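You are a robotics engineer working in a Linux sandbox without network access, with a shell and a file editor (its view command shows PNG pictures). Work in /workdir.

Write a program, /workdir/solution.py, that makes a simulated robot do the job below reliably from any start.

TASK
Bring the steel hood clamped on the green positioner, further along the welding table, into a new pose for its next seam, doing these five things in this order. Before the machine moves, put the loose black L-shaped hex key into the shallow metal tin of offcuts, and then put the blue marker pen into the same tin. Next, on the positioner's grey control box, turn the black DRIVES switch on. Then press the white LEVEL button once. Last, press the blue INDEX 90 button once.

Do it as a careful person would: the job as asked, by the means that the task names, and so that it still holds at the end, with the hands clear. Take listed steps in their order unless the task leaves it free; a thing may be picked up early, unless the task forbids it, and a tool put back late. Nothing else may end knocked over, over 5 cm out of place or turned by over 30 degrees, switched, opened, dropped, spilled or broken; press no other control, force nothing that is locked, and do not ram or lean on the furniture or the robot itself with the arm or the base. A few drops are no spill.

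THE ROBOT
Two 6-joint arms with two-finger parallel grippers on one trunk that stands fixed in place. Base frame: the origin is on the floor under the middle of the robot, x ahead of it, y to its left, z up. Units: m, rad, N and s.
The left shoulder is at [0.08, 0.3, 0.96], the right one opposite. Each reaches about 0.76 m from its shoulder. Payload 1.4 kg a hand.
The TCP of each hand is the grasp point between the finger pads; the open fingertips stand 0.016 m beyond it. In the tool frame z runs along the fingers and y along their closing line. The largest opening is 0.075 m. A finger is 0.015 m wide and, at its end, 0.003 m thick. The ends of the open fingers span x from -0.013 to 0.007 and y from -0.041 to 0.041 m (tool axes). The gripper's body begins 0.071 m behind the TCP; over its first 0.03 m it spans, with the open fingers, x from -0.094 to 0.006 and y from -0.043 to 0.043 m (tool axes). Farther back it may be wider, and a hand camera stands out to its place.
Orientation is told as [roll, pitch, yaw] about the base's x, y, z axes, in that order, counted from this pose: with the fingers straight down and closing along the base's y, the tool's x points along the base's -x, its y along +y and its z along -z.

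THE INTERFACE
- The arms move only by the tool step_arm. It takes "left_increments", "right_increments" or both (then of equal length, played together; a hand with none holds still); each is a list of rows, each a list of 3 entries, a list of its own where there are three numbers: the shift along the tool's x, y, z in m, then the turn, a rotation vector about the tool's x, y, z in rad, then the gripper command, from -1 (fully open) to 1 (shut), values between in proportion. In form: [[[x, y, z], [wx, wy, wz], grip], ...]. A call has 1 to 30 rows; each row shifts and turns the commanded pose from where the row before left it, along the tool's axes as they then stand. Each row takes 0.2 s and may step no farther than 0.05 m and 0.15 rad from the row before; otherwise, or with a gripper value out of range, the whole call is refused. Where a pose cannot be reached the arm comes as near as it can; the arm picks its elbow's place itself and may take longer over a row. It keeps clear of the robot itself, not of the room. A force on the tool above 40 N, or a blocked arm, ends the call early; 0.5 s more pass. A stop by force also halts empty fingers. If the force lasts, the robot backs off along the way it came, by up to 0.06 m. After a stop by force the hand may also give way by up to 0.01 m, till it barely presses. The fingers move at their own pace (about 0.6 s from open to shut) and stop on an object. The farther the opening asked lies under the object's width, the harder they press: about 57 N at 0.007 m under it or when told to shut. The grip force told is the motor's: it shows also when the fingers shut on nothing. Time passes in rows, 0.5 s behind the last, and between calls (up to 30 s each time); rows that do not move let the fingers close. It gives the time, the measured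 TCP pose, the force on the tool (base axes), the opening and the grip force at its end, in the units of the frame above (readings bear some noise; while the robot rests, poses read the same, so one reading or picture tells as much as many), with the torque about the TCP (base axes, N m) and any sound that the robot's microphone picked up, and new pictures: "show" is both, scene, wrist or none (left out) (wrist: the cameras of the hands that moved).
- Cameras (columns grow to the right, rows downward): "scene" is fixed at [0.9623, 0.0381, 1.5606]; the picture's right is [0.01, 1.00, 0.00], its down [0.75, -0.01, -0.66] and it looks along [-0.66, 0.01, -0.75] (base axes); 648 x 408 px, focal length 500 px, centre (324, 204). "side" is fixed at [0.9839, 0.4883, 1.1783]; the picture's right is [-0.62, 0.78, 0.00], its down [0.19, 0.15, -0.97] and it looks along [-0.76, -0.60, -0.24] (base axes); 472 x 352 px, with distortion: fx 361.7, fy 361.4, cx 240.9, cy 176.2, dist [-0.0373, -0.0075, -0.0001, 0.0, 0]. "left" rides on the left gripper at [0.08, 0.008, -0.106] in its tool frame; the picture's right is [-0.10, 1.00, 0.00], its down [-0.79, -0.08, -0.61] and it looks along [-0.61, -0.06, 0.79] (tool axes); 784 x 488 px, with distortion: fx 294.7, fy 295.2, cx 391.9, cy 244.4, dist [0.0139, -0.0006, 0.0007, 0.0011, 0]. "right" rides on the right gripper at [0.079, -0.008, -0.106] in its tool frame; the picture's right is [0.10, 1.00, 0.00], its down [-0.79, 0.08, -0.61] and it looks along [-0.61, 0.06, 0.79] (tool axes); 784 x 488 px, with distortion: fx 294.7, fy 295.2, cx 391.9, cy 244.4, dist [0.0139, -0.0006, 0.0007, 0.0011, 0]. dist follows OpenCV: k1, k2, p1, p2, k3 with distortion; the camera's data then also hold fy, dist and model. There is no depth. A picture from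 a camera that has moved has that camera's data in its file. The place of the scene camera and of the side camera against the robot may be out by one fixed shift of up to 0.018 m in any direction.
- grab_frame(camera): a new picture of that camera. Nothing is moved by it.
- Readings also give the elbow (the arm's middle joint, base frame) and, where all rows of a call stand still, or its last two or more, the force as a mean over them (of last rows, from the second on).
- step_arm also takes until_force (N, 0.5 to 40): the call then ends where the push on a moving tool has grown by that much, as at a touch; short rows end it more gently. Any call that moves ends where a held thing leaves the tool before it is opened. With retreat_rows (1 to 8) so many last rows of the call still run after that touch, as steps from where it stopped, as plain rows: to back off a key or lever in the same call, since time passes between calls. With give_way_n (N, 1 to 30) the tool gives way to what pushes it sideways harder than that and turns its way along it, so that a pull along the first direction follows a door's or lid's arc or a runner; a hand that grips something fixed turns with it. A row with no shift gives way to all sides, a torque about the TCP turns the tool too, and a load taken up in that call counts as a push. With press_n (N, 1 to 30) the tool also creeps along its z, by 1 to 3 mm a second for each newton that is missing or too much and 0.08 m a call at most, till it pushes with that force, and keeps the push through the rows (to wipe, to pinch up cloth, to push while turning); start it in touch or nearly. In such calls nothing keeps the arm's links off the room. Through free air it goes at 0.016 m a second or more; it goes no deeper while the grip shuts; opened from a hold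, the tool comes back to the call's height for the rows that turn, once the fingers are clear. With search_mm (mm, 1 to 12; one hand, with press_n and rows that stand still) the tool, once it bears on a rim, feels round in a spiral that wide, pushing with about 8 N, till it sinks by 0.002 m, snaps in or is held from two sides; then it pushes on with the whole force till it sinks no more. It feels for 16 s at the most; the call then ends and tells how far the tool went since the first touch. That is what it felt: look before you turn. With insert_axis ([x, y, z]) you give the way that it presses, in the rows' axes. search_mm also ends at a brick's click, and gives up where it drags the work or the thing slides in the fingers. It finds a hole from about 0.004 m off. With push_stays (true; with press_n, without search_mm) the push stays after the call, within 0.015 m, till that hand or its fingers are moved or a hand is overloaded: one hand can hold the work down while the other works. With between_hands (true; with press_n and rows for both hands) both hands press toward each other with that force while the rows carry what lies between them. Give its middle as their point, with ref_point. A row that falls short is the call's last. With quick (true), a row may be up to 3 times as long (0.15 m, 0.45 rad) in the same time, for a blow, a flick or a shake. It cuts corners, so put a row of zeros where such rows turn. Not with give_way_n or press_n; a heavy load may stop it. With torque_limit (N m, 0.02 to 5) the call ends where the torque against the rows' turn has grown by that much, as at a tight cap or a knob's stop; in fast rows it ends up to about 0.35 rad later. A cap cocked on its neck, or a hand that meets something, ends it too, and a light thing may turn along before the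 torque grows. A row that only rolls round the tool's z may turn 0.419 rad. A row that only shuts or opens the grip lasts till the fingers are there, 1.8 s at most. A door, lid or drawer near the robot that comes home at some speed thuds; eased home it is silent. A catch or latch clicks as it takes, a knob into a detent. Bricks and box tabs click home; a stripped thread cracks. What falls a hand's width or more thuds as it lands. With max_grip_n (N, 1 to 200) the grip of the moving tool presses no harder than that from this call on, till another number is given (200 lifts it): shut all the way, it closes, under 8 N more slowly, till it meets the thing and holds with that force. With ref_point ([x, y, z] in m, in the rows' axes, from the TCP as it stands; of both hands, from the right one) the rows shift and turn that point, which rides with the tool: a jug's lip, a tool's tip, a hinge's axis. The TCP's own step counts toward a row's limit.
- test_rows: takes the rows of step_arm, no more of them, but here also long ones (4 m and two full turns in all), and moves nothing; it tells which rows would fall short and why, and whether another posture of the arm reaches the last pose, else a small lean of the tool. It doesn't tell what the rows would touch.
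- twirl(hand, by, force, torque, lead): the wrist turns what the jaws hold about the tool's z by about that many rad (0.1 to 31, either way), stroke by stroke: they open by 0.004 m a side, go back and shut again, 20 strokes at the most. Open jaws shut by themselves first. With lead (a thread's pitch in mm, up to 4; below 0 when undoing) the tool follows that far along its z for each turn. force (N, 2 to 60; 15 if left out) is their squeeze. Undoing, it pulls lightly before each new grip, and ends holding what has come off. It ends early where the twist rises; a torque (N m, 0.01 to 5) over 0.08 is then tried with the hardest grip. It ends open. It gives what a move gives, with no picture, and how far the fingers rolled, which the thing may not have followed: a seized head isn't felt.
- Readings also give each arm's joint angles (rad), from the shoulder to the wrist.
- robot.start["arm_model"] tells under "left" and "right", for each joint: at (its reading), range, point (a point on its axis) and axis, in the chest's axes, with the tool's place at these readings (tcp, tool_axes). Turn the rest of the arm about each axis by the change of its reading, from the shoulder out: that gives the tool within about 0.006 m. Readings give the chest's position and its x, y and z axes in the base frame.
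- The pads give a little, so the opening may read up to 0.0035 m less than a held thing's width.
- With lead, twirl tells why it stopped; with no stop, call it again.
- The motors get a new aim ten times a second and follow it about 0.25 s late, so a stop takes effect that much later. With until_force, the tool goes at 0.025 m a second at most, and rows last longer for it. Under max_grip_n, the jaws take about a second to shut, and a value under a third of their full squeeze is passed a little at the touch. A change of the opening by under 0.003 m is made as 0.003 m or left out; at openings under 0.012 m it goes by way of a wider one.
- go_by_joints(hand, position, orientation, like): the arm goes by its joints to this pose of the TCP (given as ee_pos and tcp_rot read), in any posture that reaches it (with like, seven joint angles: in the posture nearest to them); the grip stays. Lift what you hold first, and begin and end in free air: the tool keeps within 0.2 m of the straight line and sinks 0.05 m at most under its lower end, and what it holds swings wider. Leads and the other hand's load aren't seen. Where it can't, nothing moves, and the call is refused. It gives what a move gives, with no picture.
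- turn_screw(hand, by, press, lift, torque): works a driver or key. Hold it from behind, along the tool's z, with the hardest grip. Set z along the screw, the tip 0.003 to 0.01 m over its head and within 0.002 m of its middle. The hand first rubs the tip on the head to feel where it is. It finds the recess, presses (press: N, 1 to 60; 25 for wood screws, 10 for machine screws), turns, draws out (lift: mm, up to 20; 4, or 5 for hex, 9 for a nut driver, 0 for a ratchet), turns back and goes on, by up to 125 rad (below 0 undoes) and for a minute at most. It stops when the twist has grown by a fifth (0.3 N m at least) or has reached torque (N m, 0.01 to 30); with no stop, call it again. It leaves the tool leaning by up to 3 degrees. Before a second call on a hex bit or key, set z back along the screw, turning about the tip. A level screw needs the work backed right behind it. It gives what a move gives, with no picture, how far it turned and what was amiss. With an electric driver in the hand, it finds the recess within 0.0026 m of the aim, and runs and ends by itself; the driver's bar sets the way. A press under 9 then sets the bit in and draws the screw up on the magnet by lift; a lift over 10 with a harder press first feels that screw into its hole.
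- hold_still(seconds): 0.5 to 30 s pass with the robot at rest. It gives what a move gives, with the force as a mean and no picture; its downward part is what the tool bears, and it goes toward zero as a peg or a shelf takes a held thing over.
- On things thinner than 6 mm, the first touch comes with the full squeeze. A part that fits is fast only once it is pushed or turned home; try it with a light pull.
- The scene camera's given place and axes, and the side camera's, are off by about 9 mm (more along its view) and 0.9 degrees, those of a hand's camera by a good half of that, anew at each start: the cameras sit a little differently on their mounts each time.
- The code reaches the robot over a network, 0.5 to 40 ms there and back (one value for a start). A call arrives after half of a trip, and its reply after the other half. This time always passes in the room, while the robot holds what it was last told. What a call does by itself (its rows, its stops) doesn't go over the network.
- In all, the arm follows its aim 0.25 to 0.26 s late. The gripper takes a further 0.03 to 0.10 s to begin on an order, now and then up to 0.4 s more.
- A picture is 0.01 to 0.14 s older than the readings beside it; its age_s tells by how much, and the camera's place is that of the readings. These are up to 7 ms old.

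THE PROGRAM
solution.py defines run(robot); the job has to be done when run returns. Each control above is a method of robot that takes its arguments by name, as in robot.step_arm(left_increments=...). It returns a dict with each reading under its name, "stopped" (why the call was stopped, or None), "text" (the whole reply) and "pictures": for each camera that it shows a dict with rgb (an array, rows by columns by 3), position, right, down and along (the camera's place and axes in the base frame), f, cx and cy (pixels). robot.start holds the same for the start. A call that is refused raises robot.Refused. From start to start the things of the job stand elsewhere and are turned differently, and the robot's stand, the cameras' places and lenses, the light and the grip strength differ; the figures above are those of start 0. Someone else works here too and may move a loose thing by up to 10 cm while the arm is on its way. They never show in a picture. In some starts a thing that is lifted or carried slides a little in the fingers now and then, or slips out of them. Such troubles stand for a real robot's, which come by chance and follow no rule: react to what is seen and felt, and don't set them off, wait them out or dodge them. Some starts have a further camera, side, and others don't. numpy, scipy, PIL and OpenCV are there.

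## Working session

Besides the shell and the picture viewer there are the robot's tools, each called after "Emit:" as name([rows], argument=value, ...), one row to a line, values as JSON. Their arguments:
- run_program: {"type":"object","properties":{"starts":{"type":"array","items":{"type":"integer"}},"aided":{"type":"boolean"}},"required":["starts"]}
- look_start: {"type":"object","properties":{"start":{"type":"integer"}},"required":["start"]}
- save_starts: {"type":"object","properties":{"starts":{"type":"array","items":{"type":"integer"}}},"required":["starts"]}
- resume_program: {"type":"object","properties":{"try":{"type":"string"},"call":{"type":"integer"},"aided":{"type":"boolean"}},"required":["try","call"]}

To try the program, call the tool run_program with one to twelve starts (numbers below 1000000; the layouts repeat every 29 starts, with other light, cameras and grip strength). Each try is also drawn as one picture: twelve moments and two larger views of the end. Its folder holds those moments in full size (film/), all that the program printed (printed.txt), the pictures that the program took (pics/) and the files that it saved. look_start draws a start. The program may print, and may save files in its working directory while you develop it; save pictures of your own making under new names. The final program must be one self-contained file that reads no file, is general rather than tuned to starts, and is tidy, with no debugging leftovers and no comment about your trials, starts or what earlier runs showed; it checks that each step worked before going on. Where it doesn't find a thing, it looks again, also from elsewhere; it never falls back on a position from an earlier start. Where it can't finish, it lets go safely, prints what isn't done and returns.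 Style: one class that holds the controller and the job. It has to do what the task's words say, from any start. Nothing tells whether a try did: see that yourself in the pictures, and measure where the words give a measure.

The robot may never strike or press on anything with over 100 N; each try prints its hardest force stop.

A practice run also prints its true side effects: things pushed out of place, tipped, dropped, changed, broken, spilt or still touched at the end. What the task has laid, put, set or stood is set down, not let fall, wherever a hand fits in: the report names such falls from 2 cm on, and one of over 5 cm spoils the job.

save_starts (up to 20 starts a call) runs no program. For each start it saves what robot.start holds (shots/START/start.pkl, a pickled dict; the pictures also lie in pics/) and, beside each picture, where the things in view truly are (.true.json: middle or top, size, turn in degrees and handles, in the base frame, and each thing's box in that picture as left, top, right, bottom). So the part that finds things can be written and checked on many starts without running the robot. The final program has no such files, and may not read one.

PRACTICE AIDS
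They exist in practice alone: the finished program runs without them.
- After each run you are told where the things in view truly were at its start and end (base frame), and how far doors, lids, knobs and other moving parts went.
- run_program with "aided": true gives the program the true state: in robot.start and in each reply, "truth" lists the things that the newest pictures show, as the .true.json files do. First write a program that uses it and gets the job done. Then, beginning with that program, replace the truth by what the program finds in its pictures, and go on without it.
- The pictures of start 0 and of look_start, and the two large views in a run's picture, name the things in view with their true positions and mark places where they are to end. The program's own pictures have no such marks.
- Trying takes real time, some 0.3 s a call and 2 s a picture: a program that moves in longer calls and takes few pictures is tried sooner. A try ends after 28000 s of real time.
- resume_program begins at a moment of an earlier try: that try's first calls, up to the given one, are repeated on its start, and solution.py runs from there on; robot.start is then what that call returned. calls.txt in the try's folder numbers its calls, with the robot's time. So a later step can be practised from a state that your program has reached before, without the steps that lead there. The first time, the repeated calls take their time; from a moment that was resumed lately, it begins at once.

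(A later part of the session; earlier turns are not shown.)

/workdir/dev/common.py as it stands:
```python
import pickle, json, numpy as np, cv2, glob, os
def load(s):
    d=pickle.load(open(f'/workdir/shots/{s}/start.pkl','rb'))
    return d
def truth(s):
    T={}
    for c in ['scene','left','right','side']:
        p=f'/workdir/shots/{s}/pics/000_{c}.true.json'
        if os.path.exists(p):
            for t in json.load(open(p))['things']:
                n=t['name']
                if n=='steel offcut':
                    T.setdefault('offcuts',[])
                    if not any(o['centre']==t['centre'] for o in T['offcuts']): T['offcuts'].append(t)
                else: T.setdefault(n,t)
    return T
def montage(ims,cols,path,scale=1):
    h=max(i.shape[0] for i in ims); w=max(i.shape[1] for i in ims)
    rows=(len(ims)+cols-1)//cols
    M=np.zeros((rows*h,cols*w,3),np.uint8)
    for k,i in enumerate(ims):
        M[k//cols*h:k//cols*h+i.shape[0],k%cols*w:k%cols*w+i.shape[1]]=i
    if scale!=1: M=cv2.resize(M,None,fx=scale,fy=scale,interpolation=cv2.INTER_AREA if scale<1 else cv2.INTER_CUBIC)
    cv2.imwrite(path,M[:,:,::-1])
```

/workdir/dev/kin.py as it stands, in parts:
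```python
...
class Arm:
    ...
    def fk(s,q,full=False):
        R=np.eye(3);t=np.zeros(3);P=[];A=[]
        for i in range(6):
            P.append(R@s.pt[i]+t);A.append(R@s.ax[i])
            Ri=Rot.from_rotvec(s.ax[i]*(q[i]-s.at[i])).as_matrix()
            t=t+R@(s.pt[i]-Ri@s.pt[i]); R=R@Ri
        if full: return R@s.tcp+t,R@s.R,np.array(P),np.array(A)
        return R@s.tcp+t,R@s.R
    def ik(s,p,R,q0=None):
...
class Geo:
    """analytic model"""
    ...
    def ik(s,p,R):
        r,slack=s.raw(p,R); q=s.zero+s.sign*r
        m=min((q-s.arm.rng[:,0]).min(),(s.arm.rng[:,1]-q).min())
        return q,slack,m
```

```bash
cd /workdir; cat > dev/exp_base.py <<'E'
import numpy as np, pickle, cv2
from scipy.spatial.transform import Rotation as Rot
np.set_printoptions(precision=4,suppress=True,linewidth=170)
R0=np.diag([-1.,1,-1])
def rpy2R(r): return Rot.from_euler('xyz',r).as_matrix()@R0
def ori(az,tilt,roll): return Rot.from_euler('ZYZ',[az,-tilt,roll],degrees=True).as_matrix()@R0
class X:
    def __init__(s,robot):
        s.r=robot; s.o=robot.start; s.log=[('start',robot.start)]
        s.cmd={h:s.pose(h) for h in ('left','right')}; s.g={'left':-1,'right':-1}
        s.T={}; s.note(s.o)
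    def note(s,o):
        for t in (o.get('truth') or []):
            if isinstance(t,dict): s.T[t['name']]=t
    def pose(s,h): return np.array(s.o[h+'_ee_pos']),rpy2R(s.o[h+'_tcp_rot'])
    def rows(s,h,p,R,step=0.03,turn=0.12,g=None,n=None):
        p0,Rc=s.cmd[h]; rv=Rot.from_matrix(Rc.T@R).as_rotvec()
        if g is not None: s.g[h]=g
        n=n or int(max(1,np.ceil(np.linalg.norm(p-p0)/step),np.ceil(np.linalg.norm(rv)/turn)))
        out=[]
        for i in range(n):
            out.append([list(Rc.T@(p-p0)/n),list(rv/n),s.g[h]]); Rc=Rc@Rot.from_rotvec(rv/n).as_matrix()
        return out
    def go(s,h,p,R=None,tag='',step=0.03,turn=0.12,g=None,hold=0,n=None,**kw):
        p=np.array(p,float); R=s.cmd[h][1] if R is None else R
        rows=s.rows(h,p,R,step,turn,g,n)+[[[0,0,0],[0,0,0],s.g[h]]]*hold
        while rows:
            k=dict(kw)
            if len(rows)>30: k.pop('show',None)
            s.o=s.r.step_arm(**{h+'_increments':rows[:30]},**k); rows=rows[30:]
            if s.o['stopped']: break
        s.cmd[h]=(p,R); s.after(h,tag)
    def after(s,h,tag):
        s.log.append((tag,s.o,h,s.cmd[h])); s.note(s.o)
        p,R=s.cmd[h]; pm,Rm=s.pose(h)
        extra=[l for l in s.o['text'].split('\n') if not l.startswith(('left_','right_','t:','chest'))]
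        print(len(s.log)-1,tag,h,'t',s.o['t'],'pos',pm,'err mm',((pm-p)*1e3).round(1),'deg',np.degrees(Rot.from_matrix(Rm@R.T).as_rotvec()).round(1),'F',s.o[h+'_wrist_force'],'w',s.o[h+'_width'],s.o[h+'_grasp_force'],extra)
    def save(s): pickle.dump(s.log,open('log.pkl','wb'))
E
cat dev/exp_base.py > solution.py; cat >> solution.py <<'E'
def run(robot):
    x=X(robot)
    print(type(robot.start.get('truth')), str(robot.start.get('truth'))[:300])
    try:
        for h,sg in (('right',-1),('left',1)):
            p,R=x.cmd[h]
            for i in range(2): x.go(h,p,R,'zero')
            x.go(h,p+[0,0,0.1],R,'up')
            for i in range(2): x.go(h,p+[0,0,0.1],R,'zero',hold=3)
            for i in range(3): x.go(h,p+[0.002*(i+1),0,0.1],R,'small x')
            for i in range(3): x.go(h,p+[0.006,0.002*(i+1),0.1],R,'small y')
            for i in range(3): x.go(h,p+[0.006,0.006,0.1+0.002*(i+1)],R,'small z')
            print(robot.test_rows(**{h+'_increments':[[[0,0,0],[0,0,0],-1]]}))
            x.go(h,[0.36,sg*0.2,1.0],ori(-sg*15,0,0),'survey',show='both')
            x.go(h,[0.34,sg*0.12,1.02],ori(-sg*30,-15,0),'survey',show='wrist')
            x.go(h,[0.45,sg*0.1,1.0],ori(-sg*25,15,0),'survey',show='wrist')
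            k=np.array(x.T['drives switch']['centre']); az=np.degrees(np.arctan2(k[1]-sg*0.3,k[0]-0.06))
            x.go(h,k+[-0.1,0.04*sg,0.1],ori(az,45,0),'knob',show='both',g=1)
            x.go(h,k+[-0.04,0.02*sg,0.07],ori(az,55,0),'knob',show='both')
            x.go(h,k+[-0.04,0.02*sg,0.07],ori(az,50,90),'knob',show='both')
            x.go(h,k+[-0.02,0.01*sg,0.04],ori(az,50,90),'knob',show='both')
            x.go(h,k+[-0.04,0.02*sg,0.07],ori(az,50,90),'knob')
            x.go(h,k+[-0.04,0.02*sg,0.09],ori(az,50,0),'knob')
            x.go(h,k+[-0.04,0.02*sg,0.07],ori(az,50,-90),'knob',show='both')
            x.go(h,k+[-0.02,0.01*sg,0.04],ori(az,50,-90),'knob',show='both')
            x.go(h,k+[-0.06,0.02*sg,0.09],ori(az,50,-90),'knob')
            x.go(h,[0.35,sg*0.35,1.0],ori(0,0,0),'home')
    finally: x.save()
E
```

```text
(no output)
```

Emit:
run_program(starts=[0], aided=true)

```text
start 0: the program ran to its end; ended at 73 s after 56 calls; force stops 0; side effects: none; picture: runs/003_start0/film.png
truly, at the start (base frame, m): hex key middle [0.342, -0.185, 0.802], turned -116.0 degrees; offcut tin middle [0.333, 0.056, 0.822], turned -3.0 degrees; marker pen middle [0.439, 0.252, 0.809], turned -3.0 degrees; drives switch middle [0.676, 0.014, 0.875], turned to 0.0 degrees (shut 0.0, open 90.0); LEVEL button middle [0.596, 0.023, 0.871], slid to -0.0 (shut 0.0, open 0.004); INDEX 90 button middle [0.596, -0.07, 0.871], slid to -0.0 (shut 0.0, open 0.004); TURN button middle [0.596, -0.207, 0.871], slid to -0.0 (shut 0.0, open 0.004); pliers middle [0.602, 0.383, 0.808], turned 12.0 degrees; steel offcut middle [0.36, 0.078, 0.807], turned 21.0 degrees; TILT - button middle [0.596, -0.163, 0.871], slid to -0.0 (shut 0.0, open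 0.004); steel offcut middle [0.305, 0.076, 0.807], turned -12.0 degrees; TILT + button middle [0.596, -0.116, 0.871], slid to -0.0 (shut 0.0, open 0.004); steel offcut middle [0.361, 0.036, 0.807], turned -23.0 degrees; steel offcut middle [0.306, 0.034, 0.807], turned -10.0 degrees; red emergency stop button middle [0.687, -0.192, 0.893], slid to 0.0 (shut 0.0, open 0.008); WELD POS button middle [0.596, -0.023, 0.871], slid to -0.0 (shut 0.0, open 0.004)
truly, at the end (base frame, m): hex key middle [0.342, -0.185, 0.802], turned -116.0 degrees; offcut tin middle [0.333, 0.056, 0.822], turned -3.0 degrees; marker pen middle [0.439, 0.252, 0.809], turned -3.0 degrees; drives switch middle [0.676, 0.014, 0.875], turned to 0.0 degrees (shut 0.0, open 90.0); LEVEL button middle [0.596, 0.023, 0.871], slid to -0.0 (shut 0.0, open 0.004); INDEX 90 button middle [0.596, -0.07, 0.871], slid to -0.0 (shut 0.0, open 0.004); pliers middle [0.602, 0.383, 0.808], turned 12.0 degrees; TURN button middle [0.596, -0.207, 0.871], slid to -0.0 (shut 0.0, open 0.004); steel offcut middle [0.36, 0.078, 0.807], turned 21.0 degrees; steel offcut middle [0.305, 0.076, 0.807], turned -12.0 degrees; TILT - button middle [0.596, -0.163, 0.871], slid to -0.0 (shut 0.0, open 0.004); steel offcut middle [0.361, 0.036, 0.807], turned -23.0 degrees; steel offcut middle [0.306, 0.034, 0.807], turned -10.0 degrees; TILT + button middle [0.596, -0.116, 0.871], slid to -0.0 (shut 0.0, open 0.004); red emergency stop button middle [0.687, -0.192, 0.893], slid to 0.0 (shut 0.0, open 0.008); wire brush middle [0.7, 0.5, 0.82], turned 3.0 degrees
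truly, parts that move: drives switch turns from 0 (shut) to 90 (open) degrees: 0 at the start, 0 to 0 on the way, 0 at the end; LEVEL button slides from 0 (shut) to 4 (open) mm: -0 at the start, -0 to -0 on the way, -0 at the end; INDEX 90 button slides from 0 (shut) to 4 (open) mm: -0 at the start, -0 to -0 on the way, -0 at the end; TURN button slides from 0 (shut) to 4 (open) mm: -0 at the start, -0 to -0 on the way, -0 at the end; TILT - button slides from 0 (shut) to 4 (open) mm: -0 at the start, -0 to -0 on the way, -0 at the end; TILT + button slides from 0 (shut) to 4 (open) mm: -0 at the start, -0 to -0 on the way, -0 at the end; red emergency stop button slides from 0 (shut) to 8 (open) mm: 0 at the start, 0 to 0 on the way, 0 at the end; WELD POS button slides from 0 (shut) to 4 (open) mm: -0 at the start, -0 to -0 on the way, -0 at the end
 t 50.5 pos [0.3532 0.186  1.0059] err mm [ 13.2  66.  -14.1] deg [ -5.2 -12.1  12. ] F [-4.4, 2.2, -1.7] w 0.0749 0.0 ['left hand out of reach, approached as far as the arm can: row 1 (row 1: joint 4 at its end (1 is at the shoulder); short by 0.004 m and 0.017 rad)', "left joints allow a turn about the tool's z of: [2.094, -2.094]"]
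44 survey left t 52.0 pos [0.4692 0.1861 1.0031] err mm [19.2 86.1  3.1] deg [ -4.4 -10.6  11.8] F [8.8, -1.9, 3.2] w 0.0749 0.0 ["left joints allow a turn about the tool's z of: [2.094, -2.094]"]
45 knob left t 53.6 pos [0.6014 0.1672 1.0174] err mm [ 25.4 113.2  42.4] deg [ -5.  -11.5  12.2] F [-5.6, 1.1, -0.7] w 0.0 38.6 ["left joints allow a turn about the tool's z of: [2.094, -2.094]"]
46 knob left t 54.7 pos [0.6676 0.158  0.9957] err mm [ 31.6 124.   50.7] deg [ -4.6 -10.9  12.3] F [-8.7, 2.3, -2.5] w 0.0 38.6 ["left joints allow a turn about the tool's z of: [2.094, -1.92]"]
47 knob left t 58.1 pos [0.6722 0.1577 0.9968] err mm [ 36.2 123.7  51.8] deg [ -4.3 -11.7  11.7] F [0.3, 0.1, 0.0] w 0.0 38.7 ["left joints allow a turn about the tool's z of: [3.665, -0.349]"]
48 knob left t 59.0 pos [0.6971 0.152  0.9715] err mm [ 41.1 128.   56.5] deg [ -4.2 -11.3  11.6] F [-10.1, 1.1, -0.4] w 0.0 38.6 ["left joints allow a turn about the tool's z of: [3.665, -0.349]"]
49 knob left t 60.0 pos [0.675  0.1574 0.9851] err mm [ 39.  123.4  40.1] deg [ -4.2 -10.7  11.7] F [7.4, -0.7, -0.5] w 0.0 38.8 ["left joints allow a turn about the tool's z of: [3.665, -0.524]"]
50 knob left t 63.3 pos [0.6679 0.1612 1.0095] err mm [ 31.9 127.2  44.5] deg [ -4.9 -11.1  12.1] F [-4.0, 1.2, -1.1] w 0.0 38.1 ["left joints allow a turn about the tool's z of: [2.094, -2.094]"]
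51 knob left t 66.8 pos [0.6712 0.1589 0.9828] err mm [ 35.2 124.9  37.8] deg [ -4.6 -10.2  11.9] F [0.7, 0.4, -0.1] w 0.0 38.9 ["left joints allow a turn about the tool's z of: [0.524, -3.665]"]
52 knob left t 67.8 pos [0.6947 0.152  0.9732] err mm [ 38.7 128.   58.2] deg [ -5.  -11.2  12. ] F [-8.0, 3.3, 0.3] w 0.0 38.1 ["left joints allow a turn about the tool's z of: [0.524, -3.491]"]
53 knob left t 68.9 pos [0.6507 0.1549 1.0078] err mm [ 34.7 120.9  42.8] deg [ -4.8 -11.5  11.5] F [3.6, -1.2, -0.4] w 0.0 38.2 ["left joints allow a turn about the tool's z of: [0.524, -3.491]"]
54 home left t 73.1 pos [0.3236 0.4084 0.9647] err mm [-26.4  58.4 -35.3] deg [ -4.2 -11.3  11.4] F [-5.4, -2.6, -2.8] w 0.0 38.3 ["left joints allow a turn about the tool's z of: [1.92, -2.443]"]
```

```bash
cd /workdir; ls runs runs/003_start0 runs/003_start0/pics | head -70; cut -c1-260 runs/003_start0/printed.txt | sed 's/"[a-z]* joints allow.*//' | head -48
```

```text
runs:
003_start0

runs/003_start0:
calls.txt
film
film.png
log.pkl
pics
printed.txt
solution.py

runs/003_start0/pics:
000_left.json
000_left.png
000_right.json
000_right.png
000_scene.json
000_scene.png
000_side.json
000_side.png
018_right.json
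018_right.png
018_scene.json
018_scene.png
019_right.json
019_right.png
020_right.json
020_right.png
021_right.json
021_right.png
021_scene.json
021_scene.png
022_right.json
022_right.png
022_scene.json
022_scene.png
023_right.json
023_right.png
023_scene.json
023_scene.png
024_right.json
024_right.png
024_scene.json
024_scene.png
027_right.json
027_right.png
027_scene.json
027_scene.png
028_right.json
028_right.png
028_scene.json
028_scene.png
049_left.json
049_left.png
049_scene.json
049_scene.png
050_left.json
050_left.png
051_left.json
051_left.png
052_left.json
052_left.png
052_scene.json
052_scene.png
053_left.json
053_left.png
053_scene.json
053_scene.png
054_left.json
<class 'list'> [{'name': 'hex key', 'centre': [0.342, -0.185, 0.802], 'size': [0.095, 0.036, 0.005], 'yaw': -116.0, 'tilt': 0, 'foot_top_z': [0.8, 0.805], 'handles': [[0.333, -0.17, 0.802]]}, {'name': 'offcut tin', 'centre': [0.333, 0.056, 0.822], 'size': [0.1
1 zero right t 0.8 pos [ 0.3969 -0.3016  0.8843] err mm [ 0.  -0.2  0. ] deg [0. 0. 0.] F [-0.1, -0.6, 0.2] w 0.0749 0.1 [
2 zero right t 1.5 pos [ 0.3969 -0.3016  0.8843] err mm [ 0.  -0.2  0. ] deg [0. 0. 0.] F [-0.3, 0.4, -0.8] w 0.0749 0.1 [
3 up right t 2.8 pos [ 0.395  -0.302   0.9812] err mm [-1.9 -0.6 -3.1] deg [ 0.1  0.6 -0. ] F [-3.3, -0.5, -2.7] w 0.0749 0.0 [
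4 zero right t 4.1 pos [ 0.3952 -0.3022  0.9813] err mm [-1.7 -0.8 -3. ] deg [ 0.1  0.5 -0.1] F [-1.7, -0.2, -2.4] w 0.0749 0.1 [
5 zero right t 5.5 pos [ 0.3952 -0.3022  0.9814] err mm [-1.7 -0.8 -2.9] deg [ 0.1  0.5 -0.1] F [-1.0, 0.7, -2.4] w 0.0749 0.0 [
6 small x right t 6.2 pos [ 0.3976 -0.3019  0.9836] err mm [-1.3 -0.5 -0.7] deg [0. 0. 0.] F [-2.9, 0.9, -2.8] w 0.0749 0.1 [
7 small x right t 6.9 pos [ 0.3988 -0.3018  0.9856] err mm [-2.1 -0.4  1.3] deg [ 0.1 -0.3  0. ] F [-6.9, -1.3, -3.5] w 0.0749 0.0 [
8 small x right t 7.7 pos [ 0.4016 -0.3012  0.9854] err mm [-1.3  0.2  1.1] deg [ 0.1 -0.3  0. ] F [-6.2, -0.3, -3.7] w 0.0749 0.1 [
9 small y right t 8.4 pos [ 0.4017 -0.3007  0.9856] err mm [-1.2 -1.3  1.3] deg [ 0.1 -0.3  0. ] F [-5.3, -0.9, -2.2] w 0.0749 0.0 [
10 small y right t 9.1 pos [ 0.4018 -0.2979  0.9855] err mm [-1.1 -0.5  1.2] deg [ 0.1 -0.3  0.1] F [-5.1, -0.6, -2.1] w 0.0749 0.0 [
11 small y right t 9.8 pos [ 0.4018 -0.2968  0.9858] err mm [-1.1 -1.4  1.5] deg [ 0.1 -0.3  0.1] F [-4.4, -1.7, -2.3] w 0.0749 0.1 [
12 small z right t 10.6 pos [ 0.402  -0.297   0.9872] err mm [-0.9 -1.6  0.9] deg [-0.  -0.4  0.1] F [-6.0, -0.5, -2.1] w 0.0749 0.2 [
13 small z right t 11.3 pos [ 0.402  -0.2969  0.9882] err mm [-0.9 -1.5 -0.1] deg [-0.  -0.4  0.1] F [-5.2, 0.3, -2.3] w 0.0749 0.1 [
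14 small z right t 12.0 pos [ 0.4025 -0.2963  0.9905] err mm [-0.4 -0.9  0.2] deg [-0.  -0.4  0.1] F [-4.8, -0.7, -2.3] w 0.0749 0.1 [
{'stopped': None, 'text': 'every row is in reach', 'every row is in reach': '', 'truth': [{'name': 'hex key', 'centre': [0.342, -0.185, 0.802], 'size': [0.095, 0.036, 0.005], 'yaw': -116.0, 'tilt': 0, 'foot_top_z': [0.8, 0.805], 'handles': [[0.333, -0.17, 0.80
15 survey right t 13.5 pos [ 0.3617 -0.202   0.9968] err mm [ 1.7 -2.  -3.2] deg [ 0.2  0.4 -0.2] F [7.7, 2.2, 3.7] w 0.0749 0.1 [
16 survey right t 14.3 pos [ 0.3536 -0.1863  1.0049] err mm [ 13.6 -66.3 -15.1] deg [  5.3 -11.6 -12.1] F [-2.6, -2.8, -0.6] w 0.0749 0.0 ['right hand out of reach, approached as far as the arm can: row 1 (row 1: joint 4 at its end (1 is at the shoulder); shor
17 survey right t 15.8 pos [ 0.469  -0.1867  1.0044] err mm [ 19.  -86.7   4.4] deg [  4.5 -10.7 -11.7] F [6.6, 3.2, 3.5] w 0.0749 0.0 [
18 knob right t 17.5 pos [ 0.6075 -0.1431  1.0168] err mm [  31.5 -117.1   41.8] deg [  5.1 -11.1 -12.2] F [-6.9, -2.4, -1.7] w 0.0 43.4 [
19 knob right t 18.8 pos [ 0.6738 -0.1311  1.0003] err mm [  37.8 -125.1   55.3] deg [  4.8 -10.9 -11.9] F [2.4, 2.0, 1.8] w 0.0 43.6 [
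20 knob right t 22.3 pos [ 0.6784 -0.132   0.9952] err mm [  42.4 -126.    50.2] deg [  4.9 -10.8 -12.2] F [7.7, 3.1, 1.6] w 0.0 43.7 [
21 knob right t 23.2 pos [ 0.7016 -0.1258  0.9743] err mm [  45.6 -129.8   59.3] deg [  5.  -11.1 -12.2] F [-10.9, -4.2, -1.2] w 0.0 44.0 [
22 knob right t 24.2 pos [ 0.6799 -0.1315  0.992 ] err mm [  43.9 -125.5   47. ] deg [  4.9 -10.9 -12.1] F [7.3, 2.3, 0.1] w 0.0 43.7 [
23 knob right t 27.5 pos [ 0.6719 -0.1308  1.0193] err mm [  35.9 -124.8   54.3] deg [  4.6 -11.5 -11.7] F [-5.5, -0.9, -1.5] w 0.0 44.1 [
24 knob right t 30.8 pos [ 0.677  -0.1285  0.9878] err mm [  41.  -122.5   42.8] deg [  4.1 -10.3 -11.6] F [4.7, 1.4, -0.8] w 0.0 44.0 [
25 knob right t 31.8 pos [ 0.7003 -0.1234  0.9725] err mm [  44.3 -127.4   57.5] deg [  4.5 -10.8 -11.8] F [-10.1, -2.6, 0.0] w 0.0 43.5 [
26 knob right t 32.9 pos [ 0.6547 -0.1297  1.0088] err mm [  38.7 -123.7   43.8] deg [  4.6 -10.9 -11.9] F [5.5, 1.7, 1.6] w 0.0 44.4 [
27 home right t 36.4 pos [ 0.3265 -0.4089  0.9589] err mm [-23.5 -58.9 -41.1] deg [  4.9 -11.1 -12. ] F [4.2, -1.7, 1.3] w 0.0 43.4 [
28 zero left t 37.2 pos [0.3975 0.3032 0.8854] err mm [-0.1  0.2  0. ] deg [0. 0. 0.] F [0.0, 0.3, -0.3] w 0.0749 0.1 [
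29 zero left t 37.9 pos [0.3975 0.3032 0.8854] err mm [-0.1  0.2  0. ] deg [0. 0. 0.] F [0.2, 0.2, 0.5] w 0.0749 0.1 [
30 up left t 39.2 pos [0.3989 0.3039 0.981 ] err mm [ 1.3  0.9 -4.4] deg [-0.   0.7  0.1] F [-5.0, 0.0, -3.5] w 0.0749 0.2 [
31 zero left t 40.5 pos [0.399  0.3036 0.9812] err mm [ 1.4  0.6 -4.2] deg [-0.   0.7  0.1] F [-1.4, 0.1, -1.9] w 0.0749 0.1 [
32 zero left t 41.9 pos [0.3991 0.3035 0.9812] err mm [ 1.5  0.5 -4.2] deg [-0.   0.6  0.1] F [-0.7, 0.1, -1.7] w 0.0749 0.0 [
33 small x left t 42.6 pos [0.4005 0.3031 0.9827] err mm [ 0.9  0.1 -2.7] deg [-0.   0.3 -0. ] F [-2.8, 0.0, -1.0] w 0.0749 0.1 [
34 small x left t 43.3 pos [0.4016 0.3029 0.9847] err mm [ 0.  -0.1 -0.7] deg [0. 0. 0.] F [-6.9, 0.0, -3.0] w 0.0749 0.1 [
35 small x left t 44.0 pos [0.4039 0.3032 0.9867] err mm [0.3 0.2 1.3] deg [ 0.  -0.4 -0. ] F [-5.5, -0.4, -2.3] w 0.0749 0.1 [
36 small y left t 44.8 pos [0.4037 0.3039 0.9865] err mm [ 0.1 -1.1  1.1] deg [ 0.  -0.4  0.1] F [-4.5, 0.1, -2.2] w 0.0749 0.0 [
37 small y left t 45.5 pos [0.4038 0.3051 0.9868] err mm [ 0.2 -1.9  1.4] deg [ 0.  -0.3  0.1] F [-5.2, -0.5, -1.7] w 0.0749 0.0 [
38 small y left t 46.2 pos [0.4038 0.3071 0.9868] err mm [ 0.2 -1.9  1.4] deg [ 0.  -0.3  0.1] F [-4.0, -0.3, -2.1] w 0.0749 0.0 [
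39 small z left t 47.0 pos [0.4029 0.3079 0.9881] err mm [-0.7 -1.1  0.7] deg [ 0.  -0.2  0.1] F [-4.7, -1.1, -2.6] w 0.0749 0.1 [
40 small z left t 47.7 pos [0.4026 0.3076 0.9897] err mm [-1.  -1.4  0.3] deg [ 0.  -0.1  0.1] F [-7.0, 0.3, -3.1] w 0.0749 0.0 [
41 small z left t 48.4 pos [0.4026 0.3077 0.9908] err mm [-1.  -1.3 -0.6] deg [ 0.  -0.1  0.1] F [-3.7, -0.1, -1.0] w 0.0749 0.1 [
{'stopped': None, 'text': 'every row is in reach', 'every row is in reach': '', 'truth': [{'name': 'hex key', 'centre': [0.342, -0.185, 0.802], 'size': [0.095, 0.036, 0.005], 'yaw': -116.0, 'tilt': 0, 'foot_top_z': [0.8, 0.805], 'handles': [[0.333, -0.17, 0.80
42 survey left t 49.7 pos [0.3597 0.2005 0.9976] err mm [-0.3  0.5 -2.4] deg [0.3 0.2 0.2] F [5.5, -2.5, 2.7] w 0.0749 0.0 [
43 survey left t 50.5 pos [0.3532 0.186  1.0059] err mm [ 13.2  66.  -14.1] deg [ -5.2 -12.1  12. ] F [-4.4, 2.2, -1.7] w 0.0749 0.0 ['left hand out of reach, approached as far as the arm can: row 1 (row 1: joint 4 at its end (1 is at the shoulder); short by 0
44 survey left t 52.0 pos [0.4692 0.1861 1.0031] err mm [19.2 86.1  3.1] deg [ -4.4 -10.6  11.8] F [8.8, -1.9, 3.2] w 0.0749 0.0 [
45 knob left t 53.6 pos [0.6014 0.1672 1.0174] err mm [ 25.4 113.2  42.4] deg [ -5.  -11.5  12.2] F [-5.6, 1.1, -0.7] w 0.0 38.6 [
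```

```bash
cd /workdir/dev; python3 -c "
from common import *
r='/workdir/runs/003_start0/pics/'
ims=[cv2.imread(r+f)[:,:,::-1] for f in ['018_right.png','020_right.png','022_right.png','024_right.png','028_right.png','049_left.png','053_left.png','055_left.png','059_left.png'] if os.path.exists(r+f)]
montage(ims,3,'z.png',0.8)
print(sorted(f for f in os.listdir(r) if f.endswith('left.png')))
L=pickle.load(open('/workdir/runs/003_start0/log.pkl','rb'))
print(L[15][1]['truth'][:2]); print(L[16][1].keys()); print(L[16][1]['stopped']); print(L[16][1]['text'])
"
```

```text
['000_left.png', '049_left.png', '050_left.png', '051_left.png', '052_left.png', '053_left.png', '054_left.png', '055_left.png', '058_left.png', '059_left.png']
[{'name': 'hex key', 'centre': [0.342, -0.185, 0.802], 'size': [0.095, 0.036, 0.005], 'yaw': -116.0, 'tilt': 0, 'foot_top_z': [0.8, 0.805], 'handles': [[0.333, -0.17, 0.802]]}, {'name': 'offcut tin', 'centre': [0.333, 0.056, 0.822], 'size': [0.14, 0.1, 0.045], 'yaw': -3.0, 'tilt': 0, 'foot_top_z': [0.8, 0.845]}]
dict_keys(['stopped', 'text', 't', 'left_ee_pos', 'left_tcp_rot', 'left_wrist_force', 'left_wrist_torque', 'left_width', 'left_grasp_force', 'left_joint angles', 'left_elbow', 'right_ee_pos', 'right_tcp_rot', 'right_wrist_force', 'right_wrist_torque', 'right_width', 'right_grasp_force', 'right_joint angles', 'right_elbow', 'right hand out of reach, approached as far as the arm can', "right joints allow a turn about the tool's z of", 'chest position', 'chest axes', 'truth', 'pictures'])
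None
t: 14.3
left_ee_pos: [0.3976, 0.3033, 0.8854]
left_tcp_rot: [0.009, -0.005, 0.002]
left_wrist_force: [0.3, 0.9, -0.2]
left_wrist_torque: [0.04, -0.03, -0.02]
left_width: 0.0749
left_grasp_force: 0.1
left_joint angles: [-0.005, 0.464, 0.0, 1.628, 1.044, 1.58, -0.003]
left_elbow: [0.198, 0.3011, 1.1959]
right_ee_pos: [0.3536, -0.1863, 1.0049]
right_tcp_rot: [0.002, 0.04, 0.312]
right_wrist_force: [-2.6, -2.8, -0.6]
right_wrist_torque: [0.07, -0.02, 0.01]
right_width: 0.0749
right_grasp_force: 0.0
right_joint angles: [0.361, 0.386, 0.0, 1.272, 1.524, 1.567, 0.047]
right_elbow: [0.1718, -0.258, 1.205]
right hand out of reach, approached as far as the arm can: row 1 (row 1: joint 4 at its end (1 is at the shoulder); short by 0.004 m and 0.017 rad)
right joints allow a turn about the tool's z of: [2.094, -2.094]
chest position: [-0.0001, 0.0001, 0.96]
chest axes: [[1.0, 0.0, 0.0], [0.0, 1.0, 0.0], [0.0, 0.0, 1.0]]
```

View /workdir/dev/z.png

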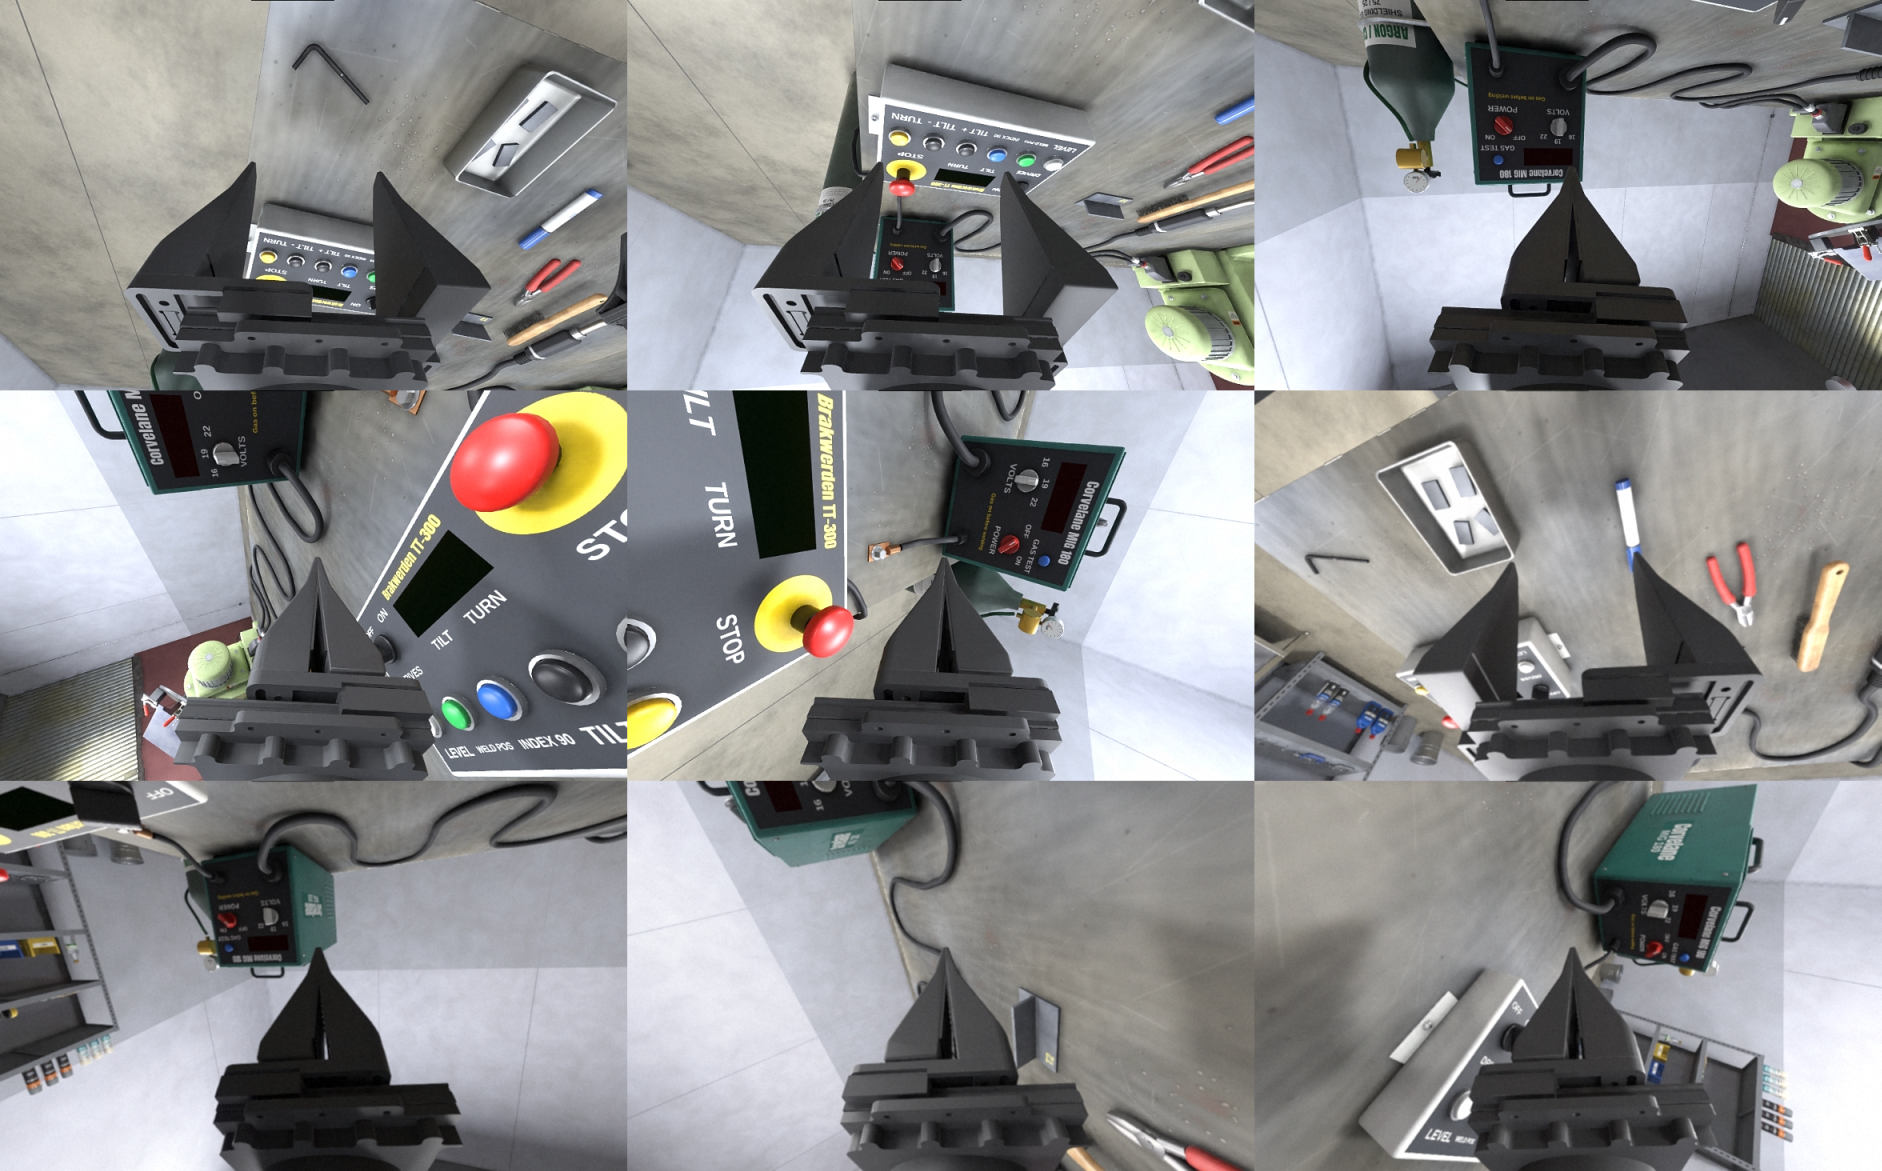

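```bash
cd /workdir; python3 - <<'E'
base=open('dev/exp_base.py').read()
kin=open('dev/kin.py').read()
extra='''
class Y(X):
    def __init__(s,robot):
        super().__init__(robot)
        s.A={h:Arm(s.o['arm_model'][h],np.array(s.o['chest position'])) for h in ['left','right']}
        s.G={h:Geo(s.A[h],h) for h in s.A}
    def ok(s,h,p,R):
        q,sl,m=s.G[h].ik(np.array(p,float),R); return sl>0.004 and m>0.04
    def jgo(s,h,p,R,tag='',g=None,show=None):
        p=np.array(p,float)
        if not s.ok(h,p,R): print('skip',tag,s.G[h].ik(p,R)); return False
        if g is not None: s.g[h]=g
        q0=s.G[h].ik(*s.cmd[h])[0]; q1=s.G[h].ik(p,R)[0]
        for n in range(1,200):
            P=[s.A[h].fk(q0+(q1-q0)*i/n) for i in range(1,n+1)]; P[-1]=(p,R); P=[s.cmd[h]]+P
            rows=[[list(a[1].T@(b[0]-a[0])),list(Rot.from_matrix(a[1].T@b[1]).as_rotvec()),s.g[h]] for a,b in zip(P,P[1:])]
            if all(np.linalg.norm(r[0])<0.04 and np.linalg.norm(r[1])<0.14 for r in rows): break
        rows+=[[[0,0,0],[0,0,0],s.g[h]]]
        bad=False
        while rows:
            k={'show':show} if show and len(rows)<=30 else {}
            s.o=s.r.step_arm(**{h+'_increments':rows[:30]},**k); rows=rows[30:]
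            if s.o['stopped'] or 'out of reach' in s.o['text']: bad=True; break
        s.cmd[h]=(p,R); s.after(h,tag)
        if bad: s.cmd[h]=s.pose(h)
        return not bad
    def az(s,h,p): return np.degrees(np.arctan2(*(np.array(p)-s.G[h].base)[1::-1]))
    def near(s,h,p,roll,tilt=0):
        while tilt<85 and not s.ok(h,p,ori(s.az(h,p),tilt,roll)): tilt+=2
        return ori(s.az(h,p),tilt,roll)
'''
base=base.replace("extra=[l for l in s.o['text'].split('\\n') if not l.startswith(('left_','right_','t:','chest'))]","extra=[l for l in s.o['text'].split('\\n') if not l.startswith(('left_','right_','t:','chest','left joints','right joints'))]")
open('dev/exp_lib.py','w').write(base+kin+extra)
E
cat dev/exp_lib.py > solution.py; cat >> solution.py <<'E'
def run(robot):
    x=Y(robot)
    try:
        x.jgo('left',[0.3,0.42,1.0],ori(20,0,0),'home'); x.jgo('right',[0.3,-0.42,1.0],ori(-20,0,0),'home',show='scene')
        for h,sg in (('right',-1),('left',1)):
            k=np.array(x.T['drives switch']['centre']); t=np.array(x.T['offcut tin']['centre'])
            for d,roll in (([0,0,0.16],0),([0,0,0.09],60),([0,0,0.09],-60),([0,0,0.07],0),([0.03,0,0.13],100),([0.03,0,0.13],-100)):
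                p=t+d; x.jgo(h,p,x.near(h,p,roll),'tin',show='wrist')
            for d,roll in (([-0.15,-0.08,0.13],0),([-0.15,-0.08,0.1],-60),([-0.15,-0.08,0.1],60),([-0.1,-0.04,0.08],105),([-0.03,0,0.06],105),([-0.015,0,0.04],105),([-0.08,0,0.08],60),([-0.08,0,0.08],0),([-0.1,-0.04,0.08],-105),([-0.03,0,0.06],-105),([-0.015,0,0.04],-105),([-0.08,0,0.1],-60)):
                p=k+d; x.jgo(h,p,x.near(h,p,roll),'panel',show='wrist',g=0.9)
            x.jgo(h,[0.3,sg*0.42,1.0],ori(sg*20,0,0),'home',g=-1)
    finally: x.save()
E
```

```text
(no output)
```

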